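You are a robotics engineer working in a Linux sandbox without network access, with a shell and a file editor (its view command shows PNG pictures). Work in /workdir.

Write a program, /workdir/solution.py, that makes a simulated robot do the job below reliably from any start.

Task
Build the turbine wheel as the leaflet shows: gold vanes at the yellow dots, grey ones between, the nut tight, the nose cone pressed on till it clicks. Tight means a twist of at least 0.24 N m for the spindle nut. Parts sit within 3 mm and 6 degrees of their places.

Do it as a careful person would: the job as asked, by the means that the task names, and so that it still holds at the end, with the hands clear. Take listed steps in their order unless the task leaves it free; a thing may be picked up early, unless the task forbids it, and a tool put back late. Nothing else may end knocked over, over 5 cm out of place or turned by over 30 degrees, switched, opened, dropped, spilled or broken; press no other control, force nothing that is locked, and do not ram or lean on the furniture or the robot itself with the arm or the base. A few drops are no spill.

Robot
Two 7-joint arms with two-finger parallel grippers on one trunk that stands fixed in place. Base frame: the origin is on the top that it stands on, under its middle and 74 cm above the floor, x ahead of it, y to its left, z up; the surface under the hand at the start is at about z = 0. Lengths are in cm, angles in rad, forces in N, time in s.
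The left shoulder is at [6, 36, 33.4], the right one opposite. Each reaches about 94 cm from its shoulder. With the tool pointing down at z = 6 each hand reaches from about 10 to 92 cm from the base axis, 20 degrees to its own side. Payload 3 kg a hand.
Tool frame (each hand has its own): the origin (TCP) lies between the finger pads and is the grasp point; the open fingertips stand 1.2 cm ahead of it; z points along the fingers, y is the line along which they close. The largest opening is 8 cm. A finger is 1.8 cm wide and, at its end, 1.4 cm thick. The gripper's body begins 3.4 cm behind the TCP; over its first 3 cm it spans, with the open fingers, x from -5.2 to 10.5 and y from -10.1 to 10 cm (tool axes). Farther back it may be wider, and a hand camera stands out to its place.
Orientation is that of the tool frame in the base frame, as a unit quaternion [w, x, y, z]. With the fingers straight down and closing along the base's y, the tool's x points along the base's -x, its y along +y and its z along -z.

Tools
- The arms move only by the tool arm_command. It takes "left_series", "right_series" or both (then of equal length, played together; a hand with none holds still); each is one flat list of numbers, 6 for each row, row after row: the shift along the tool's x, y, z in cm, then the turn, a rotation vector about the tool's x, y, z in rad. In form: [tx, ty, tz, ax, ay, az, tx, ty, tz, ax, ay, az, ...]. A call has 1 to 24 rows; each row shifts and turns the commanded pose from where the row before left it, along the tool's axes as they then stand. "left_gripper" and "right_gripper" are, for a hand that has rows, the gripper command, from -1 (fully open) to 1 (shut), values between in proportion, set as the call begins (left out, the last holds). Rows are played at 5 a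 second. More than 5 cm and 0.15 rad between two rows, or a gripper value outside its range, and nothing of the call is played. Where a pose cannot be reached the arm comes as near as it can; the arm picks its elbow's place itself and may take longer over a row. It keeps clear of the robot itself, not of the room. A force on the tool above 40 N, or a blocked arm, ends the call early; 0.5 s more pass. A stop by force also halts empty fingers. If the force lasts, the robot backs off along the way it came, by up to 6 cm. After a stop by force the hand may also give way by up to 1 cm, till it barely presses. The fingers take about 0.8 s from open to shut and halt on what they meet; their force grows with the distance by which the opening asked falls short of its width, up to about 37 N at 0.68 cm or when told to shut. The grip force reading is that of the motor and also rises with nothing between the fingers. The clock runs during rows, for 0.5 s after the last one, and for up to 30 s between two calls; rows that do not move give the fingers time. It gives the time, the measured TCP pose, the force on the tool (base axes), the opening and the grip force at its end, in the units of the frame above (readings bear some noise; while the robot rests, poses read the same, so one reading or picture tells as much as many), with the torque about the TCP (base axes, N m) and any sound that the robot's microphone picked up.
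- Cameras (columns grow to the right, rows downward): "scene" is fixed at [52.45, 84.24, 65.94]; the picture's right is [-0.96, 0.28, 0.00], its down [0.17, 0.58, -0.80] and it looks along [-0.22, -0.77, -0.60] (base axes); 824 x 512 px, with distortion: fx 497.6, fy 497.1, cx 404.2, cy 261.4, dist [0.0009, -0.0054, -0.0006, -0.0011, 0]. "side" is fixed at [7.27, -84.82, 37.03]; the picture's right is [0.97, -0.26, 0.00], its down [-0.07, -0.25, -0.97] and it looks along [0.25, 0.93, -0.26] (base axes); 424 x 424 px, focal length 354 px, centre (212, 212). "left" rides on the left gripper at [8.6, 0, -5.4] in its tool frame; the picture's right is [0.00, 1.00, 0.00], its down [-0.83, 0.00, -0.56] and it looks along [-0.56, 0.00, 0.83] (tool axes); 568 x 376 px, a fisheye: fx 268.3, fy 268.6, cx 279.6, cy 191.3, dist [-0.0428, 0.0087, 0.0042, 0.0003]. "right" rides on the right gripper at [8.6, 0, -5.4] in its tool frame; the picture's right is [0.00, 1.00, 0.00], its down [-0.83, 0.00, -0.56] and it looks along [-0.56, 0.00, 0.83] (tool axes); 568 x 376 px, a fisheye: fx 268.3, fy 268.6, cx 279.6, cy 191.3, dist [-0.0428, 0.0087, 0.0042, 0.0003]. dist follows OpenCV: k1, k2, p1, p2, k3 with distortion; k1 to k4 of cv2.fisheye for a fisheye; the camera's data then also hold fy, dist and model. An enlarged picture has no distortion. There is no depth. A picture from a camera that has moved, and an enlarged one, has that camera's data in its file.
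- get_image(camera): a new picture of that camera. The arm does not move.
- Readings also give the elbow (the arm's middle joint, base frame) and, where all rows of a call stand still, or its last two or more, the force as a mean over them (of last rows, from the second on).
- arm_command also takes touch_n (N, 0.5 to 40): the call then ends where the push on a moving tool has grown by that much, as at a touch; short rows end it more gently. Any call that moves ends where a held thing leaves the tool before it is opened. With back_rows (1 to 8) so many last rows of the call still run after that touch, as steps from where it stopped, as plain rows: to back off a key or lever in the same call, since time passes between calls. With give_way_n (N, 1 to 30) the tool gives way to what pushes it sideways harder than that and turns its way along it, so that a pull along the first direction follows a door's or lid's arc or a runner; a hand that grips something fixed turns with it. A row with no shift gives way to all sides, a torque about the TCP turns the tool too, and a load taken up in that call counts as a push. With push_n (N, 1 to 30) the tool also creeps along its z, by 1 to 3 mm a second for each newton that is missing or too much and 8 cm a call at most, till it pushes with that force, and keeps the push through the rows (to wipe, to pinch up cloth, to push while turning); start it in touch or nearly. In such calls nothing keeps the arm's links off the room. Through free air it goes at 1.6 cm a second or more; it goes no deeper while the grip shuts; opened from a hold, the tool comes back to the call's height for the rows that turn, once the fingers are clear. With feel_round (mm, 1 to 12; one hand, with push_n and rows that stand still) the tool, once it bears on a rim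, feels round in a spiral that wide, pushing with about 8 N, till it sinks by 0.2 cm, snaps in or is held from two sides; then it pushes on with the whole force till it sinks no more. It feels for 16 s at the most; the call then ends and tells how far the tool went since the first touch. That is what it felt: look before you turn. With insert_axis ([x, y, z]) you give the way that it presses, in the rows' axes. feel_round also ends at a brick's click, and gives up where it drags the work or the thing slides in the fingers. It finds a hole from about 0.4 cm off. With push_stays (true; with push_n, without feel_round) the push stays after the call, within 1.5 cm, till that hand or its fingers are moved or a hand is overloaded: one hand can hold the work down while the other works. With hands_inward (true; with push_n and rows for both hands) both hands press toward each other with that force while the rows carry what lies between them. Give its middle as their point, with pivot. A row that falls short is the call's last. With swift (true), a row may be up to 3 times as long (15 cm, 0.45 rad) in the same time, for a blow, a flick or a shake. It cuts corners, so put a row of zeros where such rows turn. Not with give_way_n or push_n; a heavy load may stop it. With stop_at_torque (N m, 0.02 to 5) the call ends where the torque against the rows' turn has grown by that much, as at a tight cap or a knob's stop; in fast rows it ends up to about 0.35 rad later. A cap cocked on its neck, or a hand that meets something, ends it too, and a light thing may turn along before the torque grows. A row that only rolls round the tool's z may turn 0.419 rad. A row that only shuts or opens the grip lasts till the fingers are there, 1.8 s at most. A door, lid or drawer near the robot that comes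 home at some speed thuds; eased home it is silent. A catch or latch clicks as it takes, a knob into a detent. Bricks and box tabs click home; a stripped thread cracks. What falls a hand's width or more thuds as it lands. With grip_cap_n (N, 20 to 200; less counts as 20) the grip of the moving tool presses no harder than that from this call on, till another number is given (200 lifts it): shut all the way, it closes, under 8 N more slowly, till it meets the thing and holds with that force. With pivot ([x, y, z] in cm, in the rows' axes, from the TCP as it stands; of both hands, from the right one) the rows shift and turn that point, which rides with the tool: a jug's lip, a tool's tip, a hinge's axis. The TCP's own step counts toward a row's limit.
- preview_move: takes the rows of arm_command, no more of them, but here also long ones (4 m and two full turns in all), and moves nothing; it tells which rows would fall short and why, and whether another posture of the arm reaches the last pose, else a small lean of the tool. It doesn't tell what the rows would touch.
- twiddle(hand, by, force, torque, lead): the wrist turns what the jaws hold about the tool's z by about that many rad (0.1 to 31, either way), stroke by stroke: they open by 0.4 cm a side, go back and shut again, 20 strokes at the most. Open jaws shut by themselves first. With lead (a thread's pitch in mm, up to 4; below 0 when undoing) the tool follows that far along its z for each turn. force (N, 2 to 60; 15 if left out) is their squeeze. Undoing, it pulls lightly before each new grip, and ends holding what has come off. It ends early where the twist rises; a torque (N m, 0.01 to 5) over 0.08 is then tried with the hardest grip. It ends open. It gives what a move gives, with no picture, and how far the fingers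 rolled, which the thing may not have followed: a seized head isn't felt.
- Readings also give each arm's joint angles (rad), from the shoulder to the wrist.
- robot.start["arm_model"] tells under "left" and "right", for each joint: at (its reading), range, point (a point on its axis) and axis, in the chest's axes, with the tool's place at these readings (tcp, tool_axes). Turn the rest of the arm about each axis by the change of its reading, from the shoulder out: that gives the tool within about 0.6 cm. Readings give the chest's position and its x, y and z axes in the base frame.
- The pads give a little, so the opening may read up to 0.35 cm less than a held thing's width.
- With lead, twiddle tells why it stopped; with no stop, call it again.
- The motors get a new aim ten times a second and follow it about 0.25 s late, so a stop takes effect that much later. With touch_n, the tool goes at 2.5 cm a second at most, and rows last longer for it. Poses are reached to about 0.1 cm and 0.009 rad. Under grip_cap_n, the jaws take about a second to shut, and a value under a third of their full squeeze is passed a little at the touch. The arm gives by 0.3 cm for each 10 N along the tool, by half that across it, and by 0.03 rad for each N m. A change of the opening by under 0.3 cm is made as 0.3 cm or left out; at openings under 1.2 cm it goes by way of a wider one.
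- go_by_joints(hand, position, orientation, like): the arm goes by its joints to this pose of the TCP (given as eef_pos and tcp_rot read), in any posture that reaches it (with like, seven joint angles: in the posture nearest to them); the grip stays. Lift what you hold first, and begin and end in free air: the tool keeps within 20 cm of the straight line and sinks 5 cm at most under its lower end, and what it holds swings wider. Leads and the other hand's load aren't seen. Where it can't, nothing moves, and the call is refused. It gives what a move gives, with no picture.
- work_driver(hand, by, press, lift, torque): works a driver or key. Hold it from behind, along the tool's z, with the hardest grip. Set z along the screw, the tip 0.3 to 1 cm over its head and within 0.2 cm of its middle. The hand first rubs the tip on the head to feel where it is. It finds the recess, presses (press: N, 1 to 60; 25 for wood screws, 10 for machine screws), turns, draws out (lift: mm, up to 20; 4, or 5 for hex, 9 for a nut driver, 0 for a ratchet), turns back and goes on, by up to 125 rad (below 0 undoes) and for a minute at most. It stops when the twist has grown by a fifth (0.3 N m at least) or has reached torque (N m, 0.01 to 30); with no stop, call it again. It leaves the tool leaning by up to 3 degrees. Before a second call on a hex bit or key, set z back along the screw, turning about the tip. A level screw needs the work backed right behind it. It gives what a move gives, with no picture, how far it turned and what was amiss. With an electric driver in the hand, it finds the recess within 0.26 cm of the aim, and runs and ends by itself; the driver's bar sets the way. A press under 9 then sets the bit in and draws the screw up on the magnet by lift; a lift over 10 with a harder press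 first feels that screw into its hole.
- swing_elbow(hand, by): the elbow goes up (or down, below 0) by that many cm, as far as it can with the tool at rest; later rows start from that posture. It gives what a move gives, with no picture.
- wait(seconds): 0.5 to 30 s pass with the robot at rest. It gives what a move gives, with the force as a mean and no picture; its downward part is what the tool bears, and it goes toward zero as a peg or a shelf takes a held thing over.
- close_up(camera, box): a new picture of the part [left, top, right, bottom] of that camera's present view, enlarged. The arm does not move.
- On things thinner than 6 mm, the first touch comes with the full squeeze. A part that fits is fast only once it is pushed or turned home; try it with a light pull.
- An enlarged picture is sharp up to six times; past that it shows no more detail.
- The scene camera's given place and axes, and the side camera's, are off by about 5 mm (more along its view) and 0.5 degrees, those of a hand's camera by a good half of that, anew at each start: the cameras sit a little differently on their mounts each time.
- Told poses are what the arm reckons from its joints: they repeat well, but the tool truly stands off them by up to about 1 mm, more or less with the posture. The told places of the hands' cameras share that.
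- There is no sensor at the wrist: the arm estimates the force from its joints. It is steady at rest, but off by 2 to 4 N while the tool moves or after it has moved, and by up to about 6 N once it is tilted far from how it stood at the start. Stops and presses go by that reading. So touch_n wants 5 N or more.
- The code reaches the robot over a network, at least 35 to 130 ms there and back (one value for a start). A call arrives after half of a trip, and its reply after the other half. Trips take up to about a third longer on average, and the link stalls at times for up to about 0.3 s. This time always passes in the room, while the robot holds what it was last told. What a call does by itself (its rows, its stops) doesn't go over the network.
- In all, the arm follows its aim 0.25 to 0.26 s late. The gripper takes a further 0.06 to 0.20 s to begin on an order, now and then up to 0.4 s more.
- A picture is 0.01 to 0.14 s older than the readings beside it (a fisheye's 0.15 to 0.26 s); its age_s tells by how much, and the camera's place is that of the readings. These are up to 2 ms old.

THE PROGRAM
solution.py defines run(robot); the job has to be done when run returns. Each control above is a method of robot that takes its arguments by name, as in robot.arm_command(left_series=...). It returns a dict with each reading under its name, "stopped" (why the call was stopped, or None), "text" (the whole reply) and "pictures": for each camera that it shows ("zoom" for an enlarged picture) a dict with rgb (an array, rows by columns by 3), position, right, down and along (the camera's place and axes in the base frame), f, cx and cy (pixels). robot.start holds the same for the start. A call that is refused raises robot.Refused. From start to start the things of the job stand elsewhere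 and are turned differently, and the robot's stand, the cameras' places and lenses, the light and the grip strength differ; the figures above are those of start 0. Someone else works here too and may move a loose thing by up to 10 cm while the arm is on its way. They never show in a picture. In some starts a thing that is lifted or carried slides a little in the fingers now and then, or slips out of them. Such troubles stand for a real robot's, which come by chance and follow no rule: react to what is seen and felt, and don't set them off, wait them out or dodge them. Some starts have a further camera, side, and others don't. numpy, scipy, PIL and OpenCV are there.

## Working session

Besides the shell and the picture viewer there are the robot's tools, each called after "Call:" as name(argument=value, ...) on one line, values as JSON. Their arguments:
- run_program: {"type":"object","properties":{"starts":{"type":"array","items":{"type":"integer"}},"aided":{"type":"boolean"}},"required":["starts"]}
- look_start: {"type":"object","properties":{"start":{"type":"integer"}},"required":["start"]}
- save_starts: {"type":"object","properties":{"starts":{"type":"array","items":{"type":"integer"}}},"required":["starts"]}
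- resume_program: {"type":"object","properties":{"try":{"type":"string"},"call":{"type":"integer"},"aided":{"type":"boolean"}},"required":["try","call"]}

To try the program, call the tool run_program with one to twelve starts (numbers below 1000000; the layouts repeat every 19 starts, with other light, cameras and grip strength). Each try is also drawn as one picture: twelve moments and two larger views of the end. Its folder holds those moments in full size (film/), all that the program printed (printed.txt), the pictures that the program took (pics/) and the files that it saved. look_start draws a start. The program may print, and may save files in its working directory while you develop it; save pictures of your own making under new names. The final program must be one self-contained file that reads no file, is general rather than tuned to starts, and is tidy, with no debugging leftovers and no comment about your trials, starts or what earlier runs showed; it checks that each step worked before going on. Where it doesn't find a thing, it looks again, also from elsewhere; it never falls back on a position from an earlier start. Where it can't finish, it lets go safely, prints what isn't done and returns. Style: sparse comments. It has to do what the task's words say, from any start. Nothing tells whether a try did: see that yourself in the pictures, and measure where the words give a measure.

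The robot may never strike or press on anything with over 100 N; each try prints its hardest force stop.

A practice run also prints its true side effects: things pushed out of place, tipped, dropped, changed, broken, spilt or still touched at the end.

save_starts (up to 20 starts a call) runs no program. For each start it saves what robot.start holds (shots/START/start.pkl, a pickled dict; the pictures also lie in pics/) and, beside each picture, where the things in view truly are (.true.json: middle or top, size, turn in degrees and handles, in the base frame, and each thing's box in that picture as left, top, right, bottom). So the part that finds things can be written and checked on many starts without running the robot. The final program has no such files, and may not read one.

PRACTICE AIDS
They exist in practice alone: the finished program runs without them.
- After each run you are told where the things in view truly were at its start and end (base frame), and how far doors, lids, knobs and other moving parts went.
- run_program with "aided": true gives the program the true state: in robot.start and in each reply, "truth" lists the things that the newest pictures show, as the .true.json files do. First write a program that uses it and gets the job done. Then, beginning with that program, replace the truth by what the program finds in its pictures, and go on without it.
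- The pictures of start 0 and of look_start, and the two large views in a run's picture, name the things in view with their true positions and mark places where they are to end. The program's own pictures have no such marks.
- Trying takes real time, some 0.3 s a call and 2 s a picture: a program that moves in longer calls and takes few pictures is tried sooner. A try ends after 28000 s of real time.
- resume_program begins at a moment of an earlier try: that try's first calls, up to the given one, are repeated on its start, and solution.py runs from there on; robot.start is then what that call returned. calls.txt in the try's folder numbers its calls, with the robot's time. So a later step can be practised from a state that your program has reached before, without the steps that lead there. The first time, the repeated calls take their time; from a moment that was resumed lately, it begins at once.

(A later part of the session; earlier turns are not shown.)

```bash
cd /workdir && ls -la . src dev && wc -l src/*.py && cat src/a_*.py src/b_*.py
```

```text
.:
total 104
drwxr-xr-x  9 agent agent  4096 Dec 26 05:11 .
drwxr-xr-x 22 root  root   4096 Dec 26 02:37 ..
drwxr-xr-x  2 agent agent  4096 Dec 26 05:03 dev
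drwxr-xr-x  2 agent agent  4096 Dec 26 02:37 pics
drwxr-xr-x 39 agent agent  4096 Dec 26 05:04 runs
drwxr-xr-x 21 agent agent  4096 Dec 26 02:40 shots
-rw-r--r--  1 agent agent 68425 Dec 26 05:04 solution.py
drwxr-xr-x  2 agent agent  4096 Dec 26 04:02 src
drwxr-xr-x  2 agent agent  4096 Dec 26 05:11 src_v1
drwxr-xr-x  3 agent agent  4096 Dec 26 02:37 start0

dev:
total 21076
drwxr-xr-x 2 agent agent    4096 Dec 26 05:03 .
drwxr-xr-x 9 agent agent    4096 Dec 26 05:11 ..
-rw-r--r-- 1 agent agent 3175739 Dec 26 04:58 a.png
-rw-r--r-- 1 agent agent    2451 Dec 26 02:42 base0.py
-rw-r--r-- 1 agent agent    2863 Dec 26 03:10 exp_base.py
-rw-r--r-- 1 agent agent    1377 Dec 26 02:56 f1.py
-rw-r--r-- 1 agent agent    2285 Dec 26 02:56 f2.py
-rw-r--r-- 1 agent agent    3086 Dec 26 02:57 f3.py
-rw-r--r-- 1 agent agent     396 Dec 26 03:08 f4.py
-rw-r--r-- 1 agent agent     757 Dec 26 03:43 f5.py
-rw-r--r-- 1 agent agent    4634 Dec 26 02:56 fitdev.py
-rw-r--r-- 1 agent agent    1371 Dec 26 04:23 hops.py
-rw-r--r-- 1 agent agent     917 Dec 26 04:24 hops2.py
-rw-r--r-- 1 agent agent    1574 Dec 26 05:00 hops3.py
-rw-r--r-- 1 agent agent    1348 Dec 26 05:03 hops4.py
-rw-r--r-- 1 agent agent    1817 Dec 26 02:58 lay.py
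-rw-r--r-- 1 agent agent   51726 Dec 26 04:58 layouts.pkl
-rw-r--r-- 1 agent agent 3175739 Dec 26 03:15 layouts.png
-rw-r--r-- 1 agent agent    1507 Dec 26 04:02 load.py
-rw-r--r-- 1 agent agent 2401722 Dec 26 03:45 m0.png
-rw-r--r-- 1 agent agent 3590889 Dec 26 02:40 m1.png
-rw-r--r-- 1 agent agent 3435583 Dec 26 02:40 m2.png
-rwxr-xr-x 1 agent agent     120 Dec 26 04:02 mk.sh
-rw-r--r-- 1 agent agent     667 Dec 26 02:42 mont.py
-rw-r--r-- 1 agent agent  358440 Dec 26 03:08 nut.png
-rw-r--r-- 1 agent agent     867 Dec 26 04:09 resume.py
-rw-r--r-- 1 agent agent     724 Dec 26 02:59 t1.py
-rw-r--r-- 1 agent agent    1471 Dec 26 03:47 t_survey.py
-rw-r--r-- 1 agent agent 2635896 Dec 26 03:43 told.png
-rw-r--r-- 1 agent agent 2633768 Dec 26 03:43 tool.png
-rw-r--r-- 1 agent agent    4275 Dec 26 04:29 trace.py
-rw-r--r-- 1 agent agent    1913 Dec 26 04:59 util.py

src:
total 92
drwxr-xr-x 2 agent agent  4096 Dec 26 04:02 .
drwxr-xr-x 9 agent agent  4096 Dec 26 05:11 ..
-rw-r--r-- 1 agent agent  6054 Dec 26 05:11 a_geom.py
-rw-r--r-- 1 agent agent  6482 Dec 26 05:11 b_parts.py
-rw-r--r-- 1 agent agent  4654 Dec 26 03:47 c_arm.py
-rw-r--r-- 1 agent agent  4591 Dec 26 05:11 d_space.py
-rw-r--r-- 1 agent agent 11775 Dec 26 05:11 e_vision.py
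-rw-r--r-- 1 agent agent 10879 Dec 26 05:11 f_hand.py
-rw-r--r-- 1 agent agent  6732 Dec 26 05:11 g_bench.py
-rw-r--r-- 1 agent agent 17736 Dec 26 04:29 h_job.py
  167 src/a_geom.py
  155 src/b_parts.py
   92 src/c_arm.py
   90 src/d_space.py
  216 src/e_vision.py
  214 src/f_hand.py
  134 src/g_bench.py
  366 src/h_job.py
 1434 total
"""Builds the turbine wheel: sleeve, disc, gold vanes, grey vanes, cover, washer, nut, nose cone.

Lengths are in cm. A pose is a 4 x 4 matrix. All looking is done with the hand cameras, by
fitting the edges of a model of each part to enlarged pictures.
"""
from collections import namedtuple
from functools import cache
from itertools import product

import cv2
import numpy as np
from scipy.ndimage import binary_fill_holes
from scipy.optimize import least_squares
from scipy.sparse.csgraph import shortest_path
from scipy.spatial.distance import cdist
from scipy.spatial.transform import Rotation

PI = np.pi


def pose(p=(0, 0, 0), turn=(0, 0, 0)):
    T = np.eye(4)
    T[:3, :3] = Rotation.from_rotvec(turn).as_matrix()
    T[:3, 3] = p
    return T


def flat(x, y, z=0.0, yaw=0.0):
    return pose((x, y, z), (0, 0, yaw))


def downward(yaw, pitch=0.0):
    """A tool that points down with its camera side toward yaw, that side lifted by pitch."""
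    return flat(0, 0, 0, yaw) @ pose(turn=(PI, 0, 0)) @ pose(turn=(0, pitch, 0))


def inv(T):
    out = np.eye(4)
    out[:3, :3] = T[:3, :3].T
    out[:3, 3] = -T[:3, :3].T @ T[:3, 3]
    return out


def apply(T, P):
    return np.asarray(P, float) @ T[:3, :3].T + T[:3, 3]


def turn_of(T):
    return Rotation.from_matrix(T[:3, :3]).as_rotvec()


def yaw_of(T):
    return np.arctan2(T[1, 0], T[0, 0])


def tilt_of(T):
    return np.arccos(np.clip(T[2, 2], -1, 1))


def wrap(a, period=2 * PI):
    return (a + period / 2) % period - period / 2


def norm(v):
    return np.linalg.norm(v, axis=-1)


def raised(T, dz):
    return pose((0, 0, dz)) @ T


def polygon(r, n, phase=0.0):
    a = phase + 2 * PI * np.arange(n) / n
    return np.c_[r * np.cos(a), r * np.sin(a)]


def level(points, z):
    return np.c_[points, np.full(len(points), z)]


def rectangle(x0, x1, y0, y1):
    return np.array([[x0, y0], [x1, y0], [x1, y1], [x0, y1]], float)


def along(a, b, gap):
    """Points between a and b about gap apart, and the line's direction at each."""
    a, b = np.array(a, float), np.array(b, float)
    n = max(1, int(round(norm(b - a) / gap)) - 1)
    return a + np.outer((np.arange(n) + 1) / (n + 1), b - a), np.tile((b - a) / norm(b - a), (n, 1))


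class Shape:
    """A part's visible edges as sample points, its solids, and points on its skin to keep clear of."""

    def __init__(self, gap):
        self.gap = gap
        self.points, self.tangents, self.skin = np.zeros((3, 0, 3))
        self.flanks, self.prisms, self.tubes = [], [], []

    def add(self, points, tangents):
        self.points = np.vstack([self.points, points])
        self.tangents = np.vstack([self.tangents, tangents])

    def line(self, a, b):
        self.add(*along(a, b, self.gap))

    def loop(self, corners, z):
        for a, b in zip(corners, np.roll(corners, -1, 0)):
            self.line([*a, z], [*b, z])

    def circle(self, r, z, centre=(0, 0)):
        c = polygon(1, max(12, int(2 * PI * r / self.gap)))
        self.add(level(r * c + centre, z), level(c[:, ::-1] * [-1, 1], 0))

    def prism(self, corners, z0, z1, edges=True):
        ahead = np.roll(corners, -1, 0)
        n = (ahead - corners)[:, ::-1] * [1, -1] / norm(ahead - corners)[:, None]
        self.prisms.append((np.vstack([level(n, 0), [0, 0, 1], [0, 0, -1]]), np.r_[(n * corners).sum(1), z1, -z0]))
        rim = np.vstack([corners] + [along(a, b, 0.7)[0] for a, b in zip(corners, ahead) if norm(b - a) > 1])
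        self.skin = np.vstack([self.skin] + [level(rim, z) for z in np.linspace(z0, z1, 2 + int(z1 - z0))])
        if edges:
            self.loop(corners, z0)
            self.loop(corners, z1)
            for c in corners:
                self.line([*c, z0], [*c, z1])

    def tube(self, bore, r, z0, z1, rims=(0, 1), top=None):
        """A turned solid of radius r, tapering to the radius top if that is given."""
        top = top or r
        self.tubes.append((bore, top, z0, z1))
        for radius, z in np.linspace((r, z0), (top, z1), 2 + int(z1 - z0)):
            self.skin = np.vstack([self.skin, level(polygon(radius, 3 + int(8 * radius)), z)])
        for i in rims:
            self.circle((r, top)[i], (z0, z1)[i])
        if z1 - z0 > 0.5:
            self.flanks.append((r, z0, top, z1))

    def hides(self, P, eye, margin=-0.004):
        """Which of the points P lie behind a solid, seen from eye (both in the part's frame)."""
        D = eye - P
        t0 = 0.04 / norm(D)
        hidden = np.zeros(len(P), bool)
        with np.errstate(divide='ignore', invalid='ignore'):
            for A, b in self.prisms:
                slope, room = D @ A.T + 1e-12, b + margin - P @ A.T
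                t = room / slope
                enter = np.maximum(np.where(slope < 0, t, -np.inf).max(1), t0)
                hidden |= enter < np.minimum(np.where(slope > 0, t, np.inf).min(1), 1)
            for bore, r, z0, z1 in self.tubes:
                ta, tb = (z0 - margin - P[:, 2]) / D[:, 2], (z1 + margin - P[:, 2]) / D[:, 2]
                lo, hi = np.maximum(np.minimum(ta, tb), t0), np.minimum(np.maximum(ta, tb), 1)
                mid = np.clip(-(P[:, :2] * D[:, :2]).sum(1) / ((D[:, :2] ** 2).sum(1) + 1e-12), lo, hi)
                near, first, last = (norm(P[:, :2] + t[:, None] * D[:, :2]) for t in (mid, lo, hi))
                hidden |= (lo < hi) & (near < r + margin) & (np.maximum(first, last) > bore - margin)
        return hidden

    def visible(self, eye):
        parts = [(self.points, self.tangents)]
        rho, phi = np.hypot(eye[0], eye[1]), np.arctan2(eye[1], eye[0])
        for r0, z0, r1, z1 in self.flanks:
            c = (r0 + (r1 - r0) / (z1 - z0) * (eye[2] - z0)) / max(rho, 1e-6)
            for a in (phi + np.arccos(c), phi - np.arccos(c)) if abs(c) < 1 else ():
                u = np.array([np.cos(a), np.sin(a)])
                parts.append(along([*(r0 * u), z0], [*(r1 * u), z1], self.gap))
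        P, T = np.vstack([p for p, _ in parts]), np.vstack([t for _, t in parts])
        keep = ~self.hides(P, eye)
        return P[keep], T[keep]


def stand_shape():
    s = Shape(0.25)
    s.tube(0, 6.49, 0, 1.04)
    s.tube(0, 1.875, 1.04, 3.97)
    s.prism(polygon(1.09, 6), 3.97, 9.28)
    s.tube(0, 0.595, 9.5, 12.45, rims=())
    s.tube(0, 0.4, 12.6, 13.55, rims=())
    for screw in polygon(5.21, 3, PI):
        s.circle(0.168, 1.52, screw)
    return s


def ring_shape(bore, r, height):
    s = Shape(0.16)
    s.tube(bore, r, 0, height)
    s.circle(bore + 0.1, height)
    s.circle(bore + 0.1, 0)
    return s


def disc_shape():
    s = Shape(0.25)
    s.tube(0, 5.59, 0, 0.3)
    s.tube(1.0, 1.69, 0.3, 4.12, rims=(1,))
    s.loop(polygon(1.13, 6, PI / 6), 4.12)
    s.loop(polygon(3.31, 12, PI / 12), 2.53)
    s.loop(polygon(4.10, 12, PI / 12), 2.53)
    s.tubes.append((3.25, 3.96, 0.3, 2.53))
    s.skin = np.vstack([s.skin, level(polygon(3.3, 24), 2.53)])
    for dot in polygon(3.61, 6):
        s.circle(0.325, 2.53, dot)
    for k in range(12):
        turn = flat(0, 0, 0, (2 * k + 1) * PI / 12)[:2, :2].T
        foot = np.array([[4.095, -0.385], [5.107, -0.99], [5.2, 0], [5.107, 0.99], [4.095, 0.385]]) @ turn
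        s.prism(foot, 0.3, 2.39, edges=False)
        s.loop(np.array([[4.192, -0.33], [5.026, -0.826], [5.11, 0], [5.026, 0.826], [4.192, 0.33]]) @ turn, 2.53)
        for i in (1, 3):
            s.line([*foot[i], 0.3], [*foot[i], 2.39])
    return s


def vane_shape():
    s = Shape(0.2)
    s.prism(np.array([[-2.73, -0.636], [-1.515, -0.31], [-1.515, 0.31], [-2.73, 0.636]]), 0.03, 2.17)
    s.prism(rectangle(-1.515, -1.25, -1.145, 1.145), 0.03, 2.17)
    s.prism(np.array([[-1.25, -0.45], [2.44, -0.65], [2.44, 0.65], [-1.25, 0.45]]), 0.2, 2.0, edges=False)
    s.prism(rectangle(2.44, 2.75, -1.3, 1.3), 0.03, 2.17)
    return s


def cover_shape():
    s = Shape(0.25)
    s.tube(1.78, 5.4, 0, 0.3, rims=(1,))
    s.tube(1.78, 2.4, 0.3, 1.9)
    s.circle(1.78, 1.9)
    return s


def cone_shape():
    s = Shape(0.14)
    s.tube(0, 1.8, 0, 1.2, rims=(0,))
    s.tube(0, 1.8, 1.2, 2.35, rims=(), top=1.49)
    s.tube(0, 1.49, 2.35, 3.45, rims=(), top=0.88)
    s.tube(0, 0.88, 3.45, 4.15, rims=(1,), top=0.28)
    return s


Grip = namedtuple('Grip', 'tool width lay', defaults=[np.eye(4)])
LEANS = (0, 0.3, -0.3, 0.55, -0.5, 0.75, 0.9)


def lowest_tcp(pitch):
    """The height that keeps the fingertips just off the table."""
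    return 1.2 * np.cos(pitch) + 0.95 * abs(np.sin(pitch)) + 0.17


def grip(x, z, width, yaw=0.0, pitch=0.0):
    """The tool's pose in a part's frame."""
    return Grip(pose((x, 0, max(z, lowest_tcp(pitch)))) @ downward(yaw, pitch), width)


class Kind:
    """A kind of part. Its frame has z up along the spindle and the origin on its underside.

    seats are its places in the frame of its host, spins the turns that leave it looking the same,
    grips the holds to build with, spare_grips those that only serve to move it, and topple is the
    turn by which it may come to lie on its side.
    """

    def __init__(self, name, colour, shape, host=None, seats=(), grips=(), spare_grips=(), spins=12, turns=(0,), topple=None):
        self.name, self.colour, self.shape, self.host, self.seats = name, colour, shape, host, seats
        self.grips, self.spare_grips, self.turns = grips, spare_grips, turns
        self.spins = [flat(0, 0, 0, 2 * PI * k / spins) for k in range(spins)]
        self.low, self.high = shape.skin.min(0), shape.skin.max(0)
        self.middle = np.array([0, 0, self.high[2] / 2])
        self.radius = norm(shape.skin - self.middle).max()
        self.body = np.random.default_rng(0).uniform(self.low, self.high, (600, 3))
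        self.rests = [np.eye(4)] + ([] if topple is None else [self.grounded(topple)])

    def grounded(self, T):
        """The part turned as in T, with its middle over the origin and its lowest point on the table."""
        return pose((*-apply(T, self.middle)[:2], -apply(T, self.shape.skin)[:, 2].min())) @ T


def round_kind(name, colour, shape, host, seat, height, width, **more):
    grips = [grip(0, height, width, pitch=pitch) for pitch in LEANS]
    return Kind(name, colour, shape, host, [seat], grips[:1], grips, **more)


def vane_kind(colour, first):
    seats = [flat(0, 0, 0, k * PI / 6) @ pose((6.85, 0, 0.3)) for k in range(first, 12, 2)]
    grips = [grip(2.85, 2.0, 2.6, pitch=pitch) for pitch in (0, -0.2, 0.2, 0.4)]
    holds = [(2.6, 1.4, 2.6, 0), (-1.4, 1.4, 2.3, 0), (0, 1.4, 5.5, PI / 2)]
    spare = [grip(x, z, width, yaw + turn, pitch) for pitch in LEANS for x, z, width, yaw in holds for turn in (0, PI)]
    return Kind(colour + ' vane', colour, VANE, DISC, seats, grips, spare, spins=1, turns=(0, PI),
                topple=pose(turn=(0, -0.04, 0)) @ pose(turn=(PI / 2, 0, 0)))


ON_EDGE = pose(turn=(0, PI / 2, 0))
VANE = vane_shape()
STAND = Kind('stand', 'blue', stand_shape(), turns=np.arange(12) * PI / 18)
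SLEEVE = round_kind('sleeve', 'gold', ring_shape(1.145, 1.885, 1.6), STAND, flat(0, 0, 4.0), 1.6, 3.8, topple=ON_EDGE)
DISC = round_kind('disc', 'grey', disc_shape(), STAND, flat(0, 0, 5.6, PI / 6), 4.2, 3.4,
                  spins=6, turns=np.arange(8) * PI / 24)
GOLD, GREY = vane_kind('gold', 0), vane_kind('grey', 1)
COVER = round_kind('cover plate', 'grey', cover_shape(), DISC, flat(0, 0, 2.53), 1.8, 4.8)
WASHER = round_kind('washer', 'grey', ring_shape(0.64, 2.2, 0.9), STAND, flat(0, 0, 10.0), 1.35, 4.4, topple=ON_EDGE)
NUT = round_kind('nut', 'grey', ring_shape(0.63, 1.78, 1.42), STAND, flat(0, 0, 10.9), 1.35, 3.6, topple=ON_EDGE)
CONE = round_kind('nose cone', 'red', cone_shape(), STAND, flat(0, 0, 12.4), 1.35, 3.6,
                  topple=pose(turn=(0, PI / 2 + 0.2, 0)))
ORDER = (SLEEVE, DISC, GOLD, GREY, COVER, WASHER, NUT, CONE)

SPINDLE_TIP, PITCH_MM, TIGHT = 13.6, 1.75, 0.24
# The lowest height of the TCP at which a part is let go: the palm, the cover and the thread set the limits.
LET_GO = {SLEEVE: 10.5, DISC: 10.5, COVER: 10.5, WASHER: 11.5, NUT: 13.35, CONE: 14.0}
# A vane hangs outward in its slot till the cover is clamped on it.
DROOP = pose((-1.25, 0, 0)) @ pose(turn=(0, 0.09, 0)) @ pose((1.25, 0, 0))
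# Only the camber of its blade tells a vane from one that is upside down.
UPSIDE_DOWN = pose((0, 0, 2.2), (PI, 0, 0))
BLADE = np.zeros((1, 3))


class Thing:
    def __init__(self, kind, place):
        self.kind, self.place = kind, place

    @property
    def middle(self):
        return apply(self.place, self.kind.middle)

    @property
    def upright(self):
        return tilt_of(self.place) < 0.5
```

```bash
cd /workdir && cat src/c_*.py src/d_*.py
```

```text
def signed_angle(a, b, axis):
    return np.arctan2((np.cross(a, b) * axis).sum(-1), (a * b).sum(-1))


def spun(v, axis, a):
    """v turned by a about an axis that is square to it."""
    return v * np.cos(a)[..., None] + np.cross(axis, v) * np.sin(a)[..., None]


class Arm:
    """Closed-form kinematics of one arm, in the joint angles that the robot reports."""
    UPPER, FORE, CRANK, WRIST, TOOL = 31.6, 38.4, 8.25, 8.8, 20.7

    def __init__(self, name, start):
        model = start['arm_model'][name]
        self.name = name
        self.shoulder = np.add(model['point'][0], start['chest position'])
        self.side = np.sign(self.shoulder[1])
        self.limits = np.array(model['range'])
        self.sign = np.array([-self.side, 1, -self.side, 1, -self.side, 1, -self.side])

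    def frames(self, q):
        """Tool pose, and the points and axes of the links, for any array of postures."""
        q = np.moveaxis(np.asarray(q, float) * self.sign, -1, 0)
        up = np.zeros(q.shape[1:] + (3,)) + [0, 0, 1]
        a2 = spun(np.array([0, 1.0, 0]), up, q[0])
        upper = spun(up, a2, q[1])
        a4 = spun(a2, upper, q[2])
        fore = spun(upper, a4, q[3])
        a6 = spun(a4, fore, q[4])
        z = spun(fore, a6, q[5])
        out = np.cross(z, a6)
        elbow = self.shoulder + self.UPPER * upper + self.CRANK * np.cross(a4, upper)
        wrist = elbow - self.CRANK * np.cross(a4, fore) + self.FORE * fore
        y = spun(a6, z, q[6])
        T = np.zeros(q.shape[1:] + (4, 4))
        T[..., :3, :] = np.stack([np.cross(y, z), y, z, wrist + self.WRIST * out + self.TOOL * z], -1)
        T[..., 3, 3] = 1
        return T, dict(a2=a2, upper=upper, a4=a4, elbow=elbow, fore=fore, wrist=wrist, a6=a6, out=out)

    def tool(self, q):
        return self.frames(q)[0]

    def postures(self, T, q7):
        """All postures within the joint limits that reach T with one of the wrist rolls q7."""
        q7 = np.tile(q7, 4)
        bend, flip = np.repeat([[1, -1, 1, -1], [1, 1, -1, -1]], len(q7) // 4, 1)
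        z, up = T[:3, 2], np.array([0, 0, 1.0])
        a6 = spun(T[:3, 1], z, -q7 * self.sign[6])
        out = np.cross(z, a6)
        w = T[:3, 3] - self.TOOL * z - self.WRIST * out - self.shoulder
        d = norm(w)
        la, lb = np.hypot(self.UPPER, self.CRANK), np.hypot(self.FORE, self.CRANK)
        ka, kb = np.arctan2(self.CRANK, self.UPPER), np.arctan2(self.CRANK, self.FORE)
        with np.errstate(invalid='ignore', divide='ignore'):
            q4 = PI + ka + kb - np.arccos((la ** 2 + lb ** 2 - d ** 2) / (2 * la * lb))
            lean = np.arccos((lb ** 2 + d ** 2 - la ** 2) / (2 * lb * d)) + kb
            wo, wz = (w * out).sum(1), w @ z
            phi = np.arctan2(wz, wo) + bend * np.arccos(d * np.cos(lean) / np.hypot(wo, wz))
            fore = out * np.cos(phi)[:, None] + z * np.sin(phi)[:, None]
            a4 = np.cross(w, fore)
            a4 /= norm(a4)[:, None]
            upper = spun(fore, a4, -q4)
            a2 = np.cross(up, upper) * flip[:, None]
            a2 /= norm(a2)[:, None]
            q = np.c_[np.arctan2(-a2[:, 0], a2[:, 1]), signed_angle(up, upper, a2), signed_angle(a2, a4, upper), q4,
                      signed_angle(a4, a6, fore), wrap(signed_angle(fore, z, a6) - 1.3) + 1.3, q7 * self.sign[6]]
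        q *= self.sign
        return q[self.slack(q) > 0]

    def slack(self, q):
        return np.minimum(q - self.limits[:, 0], self.limits[:, 1] - q).min(-1)

    def strain(self, q):
        """How unnatural a posture is, or how near a joint's end."""
        return np.abs(q) @ [0.15, 0, 0.5, 0, 0.3, 0, 0] + 6 * np.maximum(0.35 - self.slack(q), 0)

    def balls(self, q):
        """Balls (x, y, z, r) round the links: shoulder and upper arm, elbow, forearm and wrist, hand."""
        T, f = self.frames(q)
        x, y, z, tcp = np.moveaxis(T[..., :3, :], -1, 0)
        shoulder, elbow, wrist = self.shoulder, f['elbow'], f['wrist']
        centres = [shoulder + 7 * f['a2'], shoulder - 7 * f['a2'], shoulder + 11 * f['upper'],
                   shoulder + 21 * f['upper'], elbow + 5.5 * f['a4'], elbow - 5.5 * f['a4'],
                   wrist - 26 * f['fore'], wrist - 17 * f['fore'] + 4 * f['a6'], wrist - 9 * f['fore'] + 7 * f['a6'],
                   wrist + 7.5 * f['a6'], wrist, tcp - 22 * z, tcp - 15 * z,
                   tcp - 7 * z + 7 * y, tcp - 7 * z - 7 * y, tcp - 7 * z + 8 * x, tcp - 2 * z]
        radii = [6.2, 6.2, 6.2, 6.2, 6, 6, 6, 5, 4.5, 5.5, 5.5, 5.5, 5, 4, 4, 3, 4]
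        centres = np.stack(centres, -2)
        return np.concatenate([centres, np.broadcast_to(radii, centres.shape[:-1])[..., None]], -1)


def finger_boxes(opening):
    """Boxes (x0, y0, z0, x1, y1, z1) round the fingers, in the tool frame."""
    one = np.array([[-0.95, 0, -0.6, 0.95, 1.45, 1.2], [-1, 0.4, -1.3, 1, 2, -0.1], [-1.1, 0.9, -3.4, 1.1, 2.7, -1]])
    one[:, [1, 4]] += opening / 2
    return np.vstack([one, one[:, [0, 4, 2, 3, 1, 5]] * [1, -1, 1, 1, -1, 1]])


HAND_BOXES = np.array([[-1.7, -10.4, -5, 1.7, 10.4, -3.4], [-3, -10.4, -11, 3, 10.4, -5],
                       [-5.3, -1.8, -8.3, -2.5, 1.8, -4.6], [6.9, -1.4, -8.6, 10.8, 1.4, -4.6],
                       [2.5, -0.9, -10, 7, 0.9, -6.5], [-4.5, -9.2, -17, 4.5, 4.5, -11]])
CORNERS = np.array(list(product((0, 3), (1, 4), (2, 5))))


def hand_boxes(opening, load=None):
    """Boxes round the whole hand, and round what it holds (a Thing placed in the tool frame)."""
    boxes = [finger_boxes(opening), HAND_BOXES]
    if load:
        skin = apply(load.place, load.kind.shape.skin)
        boxes.append(np.r_[skin.min(0), skin.max(0)])
    return np.vstack(boxes)


def box_gap(T, boxes, balls, far=3.0):
    """Least gap, up to far, between the boxes at any of the tool poses T and the balls."""
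    T = T.reshape(-1, 4, 4)
    balls = balls[cdist(balls[:, :3], T[:, :3, 3]).min(1) < 24 + balls[:, 3]]
    local = (balls[:, :3] - T[:, None, :3, 3]) @ T[:, :3, :3]
    pad = balls[:, 3:] + far
    near = ((local > boxes[:, :3].min(0) - pad) & (local < boxes[:, 3:].max(0) + pad)).all(-1)
    p = local[near][:, None]
    d = np.maximum(boxes[:, :3] - p, p - boxes[:, 3:])
    gaps = (norm(np.maximum(d, 0)) + np.minimum(d.max(-1), 0)).min(1) - balls[np.nonzero(near)[1], 3]
    return gaps.min(initial=far)


def ball_gap(sets, balls):
    """Least gap between each set of balls and the other balls."""
    own = sets.reshape(-1, 4)
    gaps = (cdist(own[:, :3], balls[:, :3]) - balls[:, 3]).min(1, initial=99) - own[:, 3]
    return gaps.reshape(sets.shape[:-1]).min(-1)


def in_the_way(a, b, balls):
    s = np.clip((balls[:, :3] - a) @ (b - a) / norm(b - a) ** 2, 0, 1)
    return (norm(a + np.outer(s, b - a) - balls[:, :3]) < balls[:, 3]).any()


class Room:
    """What is known to stand where. The balls round the robot's body include the gap that it keeps from itself."""
    LEAFLET = (42, 16, 26)
    MAST = ([[0, 0, 2.5, 5]] + [[x, 0, 9.5, 3.2] for x in np.arange(-10, 5.1, 2.5)]
            + [[2.7 - 0.22 * z, 0, z, 2.5] for z in np.arange(13, 90, 3)])
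    COLUMN = [[-8, 0, 2, 11], [0, 0, 0, 10.5], [0, 0, 6.5, 10.5], [0, 0, 14, 8], [0, 0, 20, 8], [0, 0, 27, 8],
              [0, 0, 33.4, 8]]

    def __init__(self, shoulders):
        self.body = np.vstack([self.MAST] + [np.add(self.COLUMN, [x, y, 0, 0]) for x, y, _ in shoulders])
        self.built, self.loose = [], []
        self.leaflet = np.zeros((0, 4))
        self.floor, self.wall = self.LEAFLET[2], 64.0

    def set_leaflet(self, foot):
        """foot: the middle of its lower edge, x pointing the way it leans."""
        width, lean, height = self.LEAFLET
        sheet = [[0.8 + s * lean, y, s * height] for s in np.linspace(0, 1, 16) for y in np.linspace(-width / 2, width / 2, 22)]
        self.leaflet = level(apply(foot, sheet), 1.5)
        self.floor, self.wall = 0.0, foot[0, 3] + lean + 2

    def scenery(self, without=None):
        skins = [apply(t.place, t.kind.shape.skin) for t in self.built + self.loose if t is not without]
        return np.vstack([self.leaflet] + [level(skin, 0.0) for skin in skins])

    def hand_gap(self, T, boxes, scenery):
        """The hand's gap from the table, the wall and the things on the table."""
        T = T.reshape(-1, 4, 4)
        corners = boxes[:, CORNERS].reshape(-1, 3) @ T[:, :3, :3].transpose(0, 2, 1) + T[:, None, :3, 3]
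        scenery = scenery[scenery[:, 2] + scenery[:, 3] > corners[..., 2].min() - 3]
        return min(corners[..., 2].min() - self.floor + 0.15, self.wall - corners[..., 0].max(), box_gap(T, boxes, scenery))

    def link_gap(self, arm, q):
        """For each posture, the gap that the links keep beyond what they need."""
        balls = arm.balls(q)
        links = balls[..., 4:13, :]
        tall = np.vstack([self.leaflet[::3]] + [[*t.middle[:2], 9, 8] for t in self.built[:1]])
        own = norm(balls[..., :4, None, :3] - balls[..., None, 9:, :3]) - balls[..., :4, None, 3] - balls[..., None, 9:, 3]
        return np.min([ball_gap(links, self.body), ball_gap(links, tall) - 2.5, own.min((-1, -2)) - 1,
                       (links[..., 2] - links[..., 3]).min(-1) - self.floor - 3,
                       self.wall - (links[..., 0] + links[..., 3]).max(-1)], 0)
```

```bash
cd /workdir && cat src/e_*.py
```

```text
MOUNT = pose((8.6, 0, -5.4))
MOUNT[:3, :3] = Rotation.from_matrix([[0, -0.8268, -0.5625], [1, 0, 0], [0, -0.5625, 0.8268]]).as_matrix()
FISHEYE_F, FISHEYE_CENTRE = 266.0, np.array([279.6, 191.3])
SIGHT = np.array([-np.sin(0.38), 0, np.cos(0.38)])
COLOURS = ('mat', 'red', 'gold', 'blue', 'grey')
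Fit = namedtuple('Fit', 'place score weight')

# A spread says how far a part may be from where it is expected: shifts and turns in its own frame.
FREE = np.array([1, 1, 1, 0.1, 0.1, 0.1])


def lying(place):
    """The spread of a part that can only slide and turn on the table."""
    vertical = np.abs(place[2, :3]) > 0.7
    return np.r_[np.where(vertical, 0.04, 1), np.where(vertical, 0.5, 0.004 if place[2, 2] > 0.9 else 0.03)]


def offset(A, B):
    D = inv(A) @ B
    return np.r_[D[:3, 3], turn_of(D)]


def nudges(*axes):
    """All poses on a grid; each axis is (its index in an offset, span, step)."""
    values = [[0.0]] * 6
    for index, span, step in axes:
        values[index] = np.linspace(-span, span, 1 + 2 * int(round(span / step)))
    rows = np.array(list(product(*values)))
    T = np.tile(np.eye(4), (len(rows), 1, 1))
    T[:, :3, 3], T[:, :3, :3] = rows[:, :3], Rotation.from_rotvec(rows[:, 3:]).as_matrix()
    return T


class View:
    """An enlarged picture of a hand's camera."""

    def __init__(self, picture, hand):
        self.rgb, self.f = picture['rgb'], picture['f']
        self.centre = np.array([picture['cx'], picture['cy']])
        axes = Rotation.from_matrix(np.c_[picture['right'], picture['down'], picture['along']]).as_matrix()
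        self.tool = pose(hand.tool[:3, 3])
        self.tool[:3, :3] = axes @ MOUNT[:3, :3].T
        self.hand, self.aim, self.opening = hand, hand.aim, hand.opening
        self.size = np.array(self.rgb.shape[1::-1])
        self.soft = cv2.GaussianBlur(16 * np.sqrt(self.rgb.astype(np.float32) + 8), (0, 0), 1.0)
        logs = np.log(cv2.GaussianBlur(self.rgb.astype(np.float32), (0, 0), 1.2) + 6)
        tint = logs[..., [0, 2]] - logs[..., 1:2]
        if hand.mat_tint is None:
            hand.mat_tint = np.median(tint[(tint[..., 0] < -0.08) & (tint[..., 1] < -0.05)], 0)
        red, blue = np.moveaxis(tint - hand.mat_tint, -1, 0)
        tests = [(abs(red) < 0.12) & (abs(blue) < 0.16), (red > 0.7) & (blue > -0.4), blue < -0.3,
                 (blue > 0.4) & (red < 0.2), (red > 0) & (blue > -0.16)]
        self.colour = np.select(tests, range(len(COLOURS)), len(COLOURS)).astype(np.uint8)
        self.fingers = Shape(1)
        for x0, y0, z0, x1, y1, z1 in finger_boxes(self.opening):
            self.fingers.prism(rectangle(x0, x1, y0, y1), z0, z1, edges=False)

    @property
    def camera(self):
        return self.tool @ self.hand.mount

    def project(self, P):
        Q = apply(inv(self.camera), P)
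        return self.centre + self.f * Q[..., :2] / np.maximum(Q[..., 2:], 0.1)

    def shows(self, pixels, margin=0):
        return ((pixels >= margin) & (pixels <= self.size - 1 - margin)).all(-1)

    def lookup(self, pixels):
        u, v = np.moveaxis(np.clip(pixels.round(), 0, self.size - 1).astype(int), -1, 0)
        return v, u

    def has(self, colour, P):
        pixels = self.project(P)
        return self.shows(pixels) & (self.colour[self.lookup(pixels)] == COLOURS.index(colour))

    def clear(self, P, screens=()):
        """Which points are in the picture, with neither the fingers nor these things in front of them."""
        keep = self.shows(self.project(P), 6)
        for shape, place in [(self.fingers, self.tool)] + [(t.kind.shape, t.place) for t in screens]:
            keep &= ~shape.hides(apply(inv(place), P), apply(inv(place), self.camera[:3, 3]), 0.02)
        return keep

    def exposed(self, shape, place, screens):
        P, tangents = shape.visible(apply(inv(place), self.camera[:3, 3]))
        keep = self.clear(apply(place, P), screens)
        return P[keep], tangents[keep]

    def edges_near(self, P, tangents, reach):
        """For each point of a model's edge, the picture's edge across from it, its normal and its strength."""
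        pixels = self.project(P)
        t = self.project(P + 0.01 * tangents) - pixels
        t /= norm(t)[:, None] + 1e-9
        n, steps = t[:, ::-1] * [-1, 1], np.arange(-reach - 2, reach + 3)
        grid = pixels[:, None, None] + steps[:, None, None] * n[:, None, None] + np.linspace(-3, 3, 5)[:, None] * t[:, None, None]
        grid = grid.astype(np.float32).reshape(len(P), -1, 2)
        profile = cv2.remap(self.soft, grid, None, cv2.INTER_LINEAR, borderMode=cv2.BORDER_REPLICATE)
        profile = profile.reshape(len(P), len(steps), 5, 3).mean(2)
        slope = norm(profile[:, 2:] - profile[:, :-2]) / 2
        before, peak, after = slope[:, :-2], slope[:, 1:-1], slope[:, 2:]
        merit = np.where((peak >= after) & (peak > before), np.sqrt(peak), 0) * np.exp(-(steps[2:-2] / reach) ** 2)
        best = np.arange(len(P)), merit.argmax(1)
        a, b, c = before[best], peak[best], after[best]
        across = steps[2:-2][best[1]] + np.clip(0.5 * (a - c) / np.minimum(a - 2 * b + c, -1e-6), -1, 1)
        return pixels + across[:, None] * n, n, np.clip((b - 1.5) / 4, 0, 1) * (merit[best] > 0)

    def edge_maps(self, reach):
        """For eight directions, how near each pixel is to an edge that runs that way."""
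        gx, gy = (cv2.Sobel(self.soft, -1, dx, 1 - dx, scale=1 / 8) for dx in (1, 0))
        xx, yy, xy = (gx * gx).sum(2), (gy * gy).sum(2), (gx * gy).sum(2)
        strength, angle = np.clip((np.sqrt(xx + yy) - 2) / 4, 0, 1), np.arctan2(2 * xy, xx - yy) + np.float32(PI)
        kernel = cv2.getStructuringElement(cv2.MORPH_ELLIPSE, (2 * reach - 1,) * 2)
        maps = [strength * np.maximum(np.cos(angle - k * np.float32(PI / 4)), 0) ** 2 for k in range(8)]
        return np.array([cv2.GaussianBlur(cv2.dilate(m, kernel), (0, 0), reach / 2) for m in maps])

    def fit(self, shape, guess, spread, screens=(), start=None, reaches=(6, 4, 3)):
        """Moves a shape till its edges lie on the picture's. The score is the share of edges found."""
        T = guess if start is None else start
        for reach in reaches:
            P, tangents = self.exposed(shape, T, screens)
            if len(P) < 20:
                return Fit(T, 0.0, np.zeros((6, 6)))
            target, n, strength = self.edges_near(apply(T, P), tangents @ T[:3, :3].T, reach)
            for _ in range(6):
                M = inv(self.camera) @ T
                Q = apply(M, P)
                miss = ((self.centre + self.f * Q[:, :2] / Q[:, 2:] - target) * n).sum(1)
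                pull = np.c_[n, -(n * Q[:, :2]).sum(1) / Q[:, 2]] * self.f / Q[:, 2:] @ M[:3, :3]
                J = np.c_[pull, np.cross(P, pull)]
                w = 0.25 * strength / (1 + (miss / max(0.8, reach / 4)) ** 2)
                weight = J.T @ (J * w[:, None])
                step = -np.linalg.solve(weight + np.diag(spread ** -2), J.T @ (w * miss) + offset(guess, T) / spread ** 2)
                T = T @ pose(step[:3], step[3:])
        tolerance = max(1.0, 0.03 * self.f / Q[:, 2].mean())
        return Fit(T, np.mean(strength * np.exp(-0.5 * (miss / tolerance) ** 2)), weight)

    def locate(self, shape, guess, moves, spread, screens=()):
        """Tries a shape at all these moves from the guess, and fits the likeliest."""
        P, tangents = self.exposed(shape, guess, screens)
        if len(P) < 20:
            return Fit(guess, 0.0, np.zeros((6, 6)))
        some = np.random.default_rng(0).permutation(len(P))[:160]
        places = guess @ moves
        pixels, ahead = (self.project(p[some] @ places[:, :3, :3].transpose(0, 2, 1) + places[:, None, :3, 3])
                         for p in (P, P + 0.01 * tangents))
        way = np.round(np.arctan2(*np.moveaxis(ahead - pixels, -1, 0)[::-1]) * 8 / PI).astype(int) % 8
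        reach = max(2, round(0.08 * self.f / norm(guess[:3, 3] - self.camera[:3, 3])))
        merit = (self.edge_maps(reach)[(way, *self.lookup(pixels))] * self.shows(pixels)).mean(1)
        fits = []
        for _ in range(3):
            k = merit.argmax()
            fits.append(self.fit(shape, guess, spread, screens, places[k], (2 * reach + 2, reach + 2, 4, 3)))
            merit[norm(pixels - pixels[k]).mean(1) < 2.5 * reach] = -1
        return max(fits, key=lambda fit: fit.score)

    def share(self, colour, thing, screens=()):
        """The share of a thing's outline that shows this colour."""
        eye = apply(inv(thing.place), self.camera[:3, 3])
        P = thing.kind.body
        P = apply(thing.place, P[thing.kind.shape.hides(P + (P - eye) * 0.5, eye, -0.06)])
        P = P[self.clear(P, screens)]
        return self.has(colour, P).mean() if len(P) > 5 else 0.0

    def plan(self, z, scale=6, half=30):
        """The colours on a level plane, seen from above, and the grid of their places."""
        eye, ahead = self.camera[:3, 3], self.camera[:3, :3] @ np.r_[self.size / 2 - self.centre, self.f]
        middle = np.round(eye + ahead * (z - eye[2]) / ahead[2])
        steps = np.arange(-half * scale, half * scale + 1) / scale
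        grid = np.stack([*np.meshgrid(middle[0] + steps, middle[1] + steps), np.full((len(steps),) * 2, z)], -1)
        pixels = self.project(grid)
        return np.where(self.shows(pixels), self.colour[self.lookup(pixels)], 255), grid


@cache
def outlines(kind, fallen, scale=6):
    """For each way that a part can lie: weights that average over its outline from above, and over a band round it."""
    half, found = int((kind.radius + 1.5) * scale), []
    grid = np.stack(np.meshgrid(*[np.arange(-half, half + 1) / scale] * 2), -1).reshape(-1, 2)
    for yaw in np.arange(36) * PI / 18 if fallen or kind.shape is VANE else [0.0]:
        back = inv(flat(0, 0, 0, yaw) @ kind.rests[fallen])
        inside = kind.shape.hides(apply(back, level(grid, -1)), apply(back, (0, 0, 1e4))).reshape(2 * half + 1, -1)
        apart = cv2.distanceTransform(np.uint8(~binary_fill_holes(inside)), cv2.DIST_L2, 3) / scale
        band = (apart > 0.6) & (apart < 1.2)
        found.append((yaw, inside / inside.sum(), band / band.sum()))
    return found


def detect(view, kinds, upset=()):
    """The parts of these kinds on the mat in a view from above. The upset kinds may lie on their sides."""
    colours, grid = view.plan(1.1)
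    mat, found = np.float32(colours == 0), []
    for kind, fallen in [(kind, 0) for kind in kinds] + [(kind, 1) for kind in upset if len(kind.rests) > 1]:
        own, ways = np.float32(colours == COLOURS.index(kind.colour)), outlines(kind, fallen)
        merits = [cv2.filter2D(own, -1, inside) + 0.7 * cv2.filter2D(mat, -1, band) - 0.7 for _, inside, band in ways]
        merit, way = np.max(merits, 0), np.argmax(merits, 0)
        for _ in range(len(kind.seats) + 4):
            at = np.unravel_index(merit.argmax(), merit.shape)
            if merit[at] < 0.66:
                break
            turns = (0, PI) if fallen else kind.turns
            guesses = [flat(*grid[at][:2], 0, ways[way[at]][0] + turn) @ kind.rests[fallen] for turn in turns]
            fit = max((view.fit(kind.shape, g, lying(g), reaches=(7, 5, 3, 2)) for g in guesses), key=lambda f: f.score)
            if fit.score > 0.42 and fit.score + merit[at] > 1.25:
                found.append((fit.score + merit[at] + 0.1 * kind.radius, Thing(kind, fit.place)))
            merit[norm(grid - grid[at]) < 0.9 * kind.radius] = 0
    kept = []
    for _, thing in sorted(found, key=lambda f: -f[0]):
        kept += [] if any(overlap(thing, other) for other in kept) else [thing]
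    return kept


def overlap(a, b):
    reach = max(min(-a.kind.low[0], a.kind.high[1]), min(-b.kind.low[0], b.kind.high[1]))
    return norm((a.middle - b.middle)[:2]) < reach + 0.4
```

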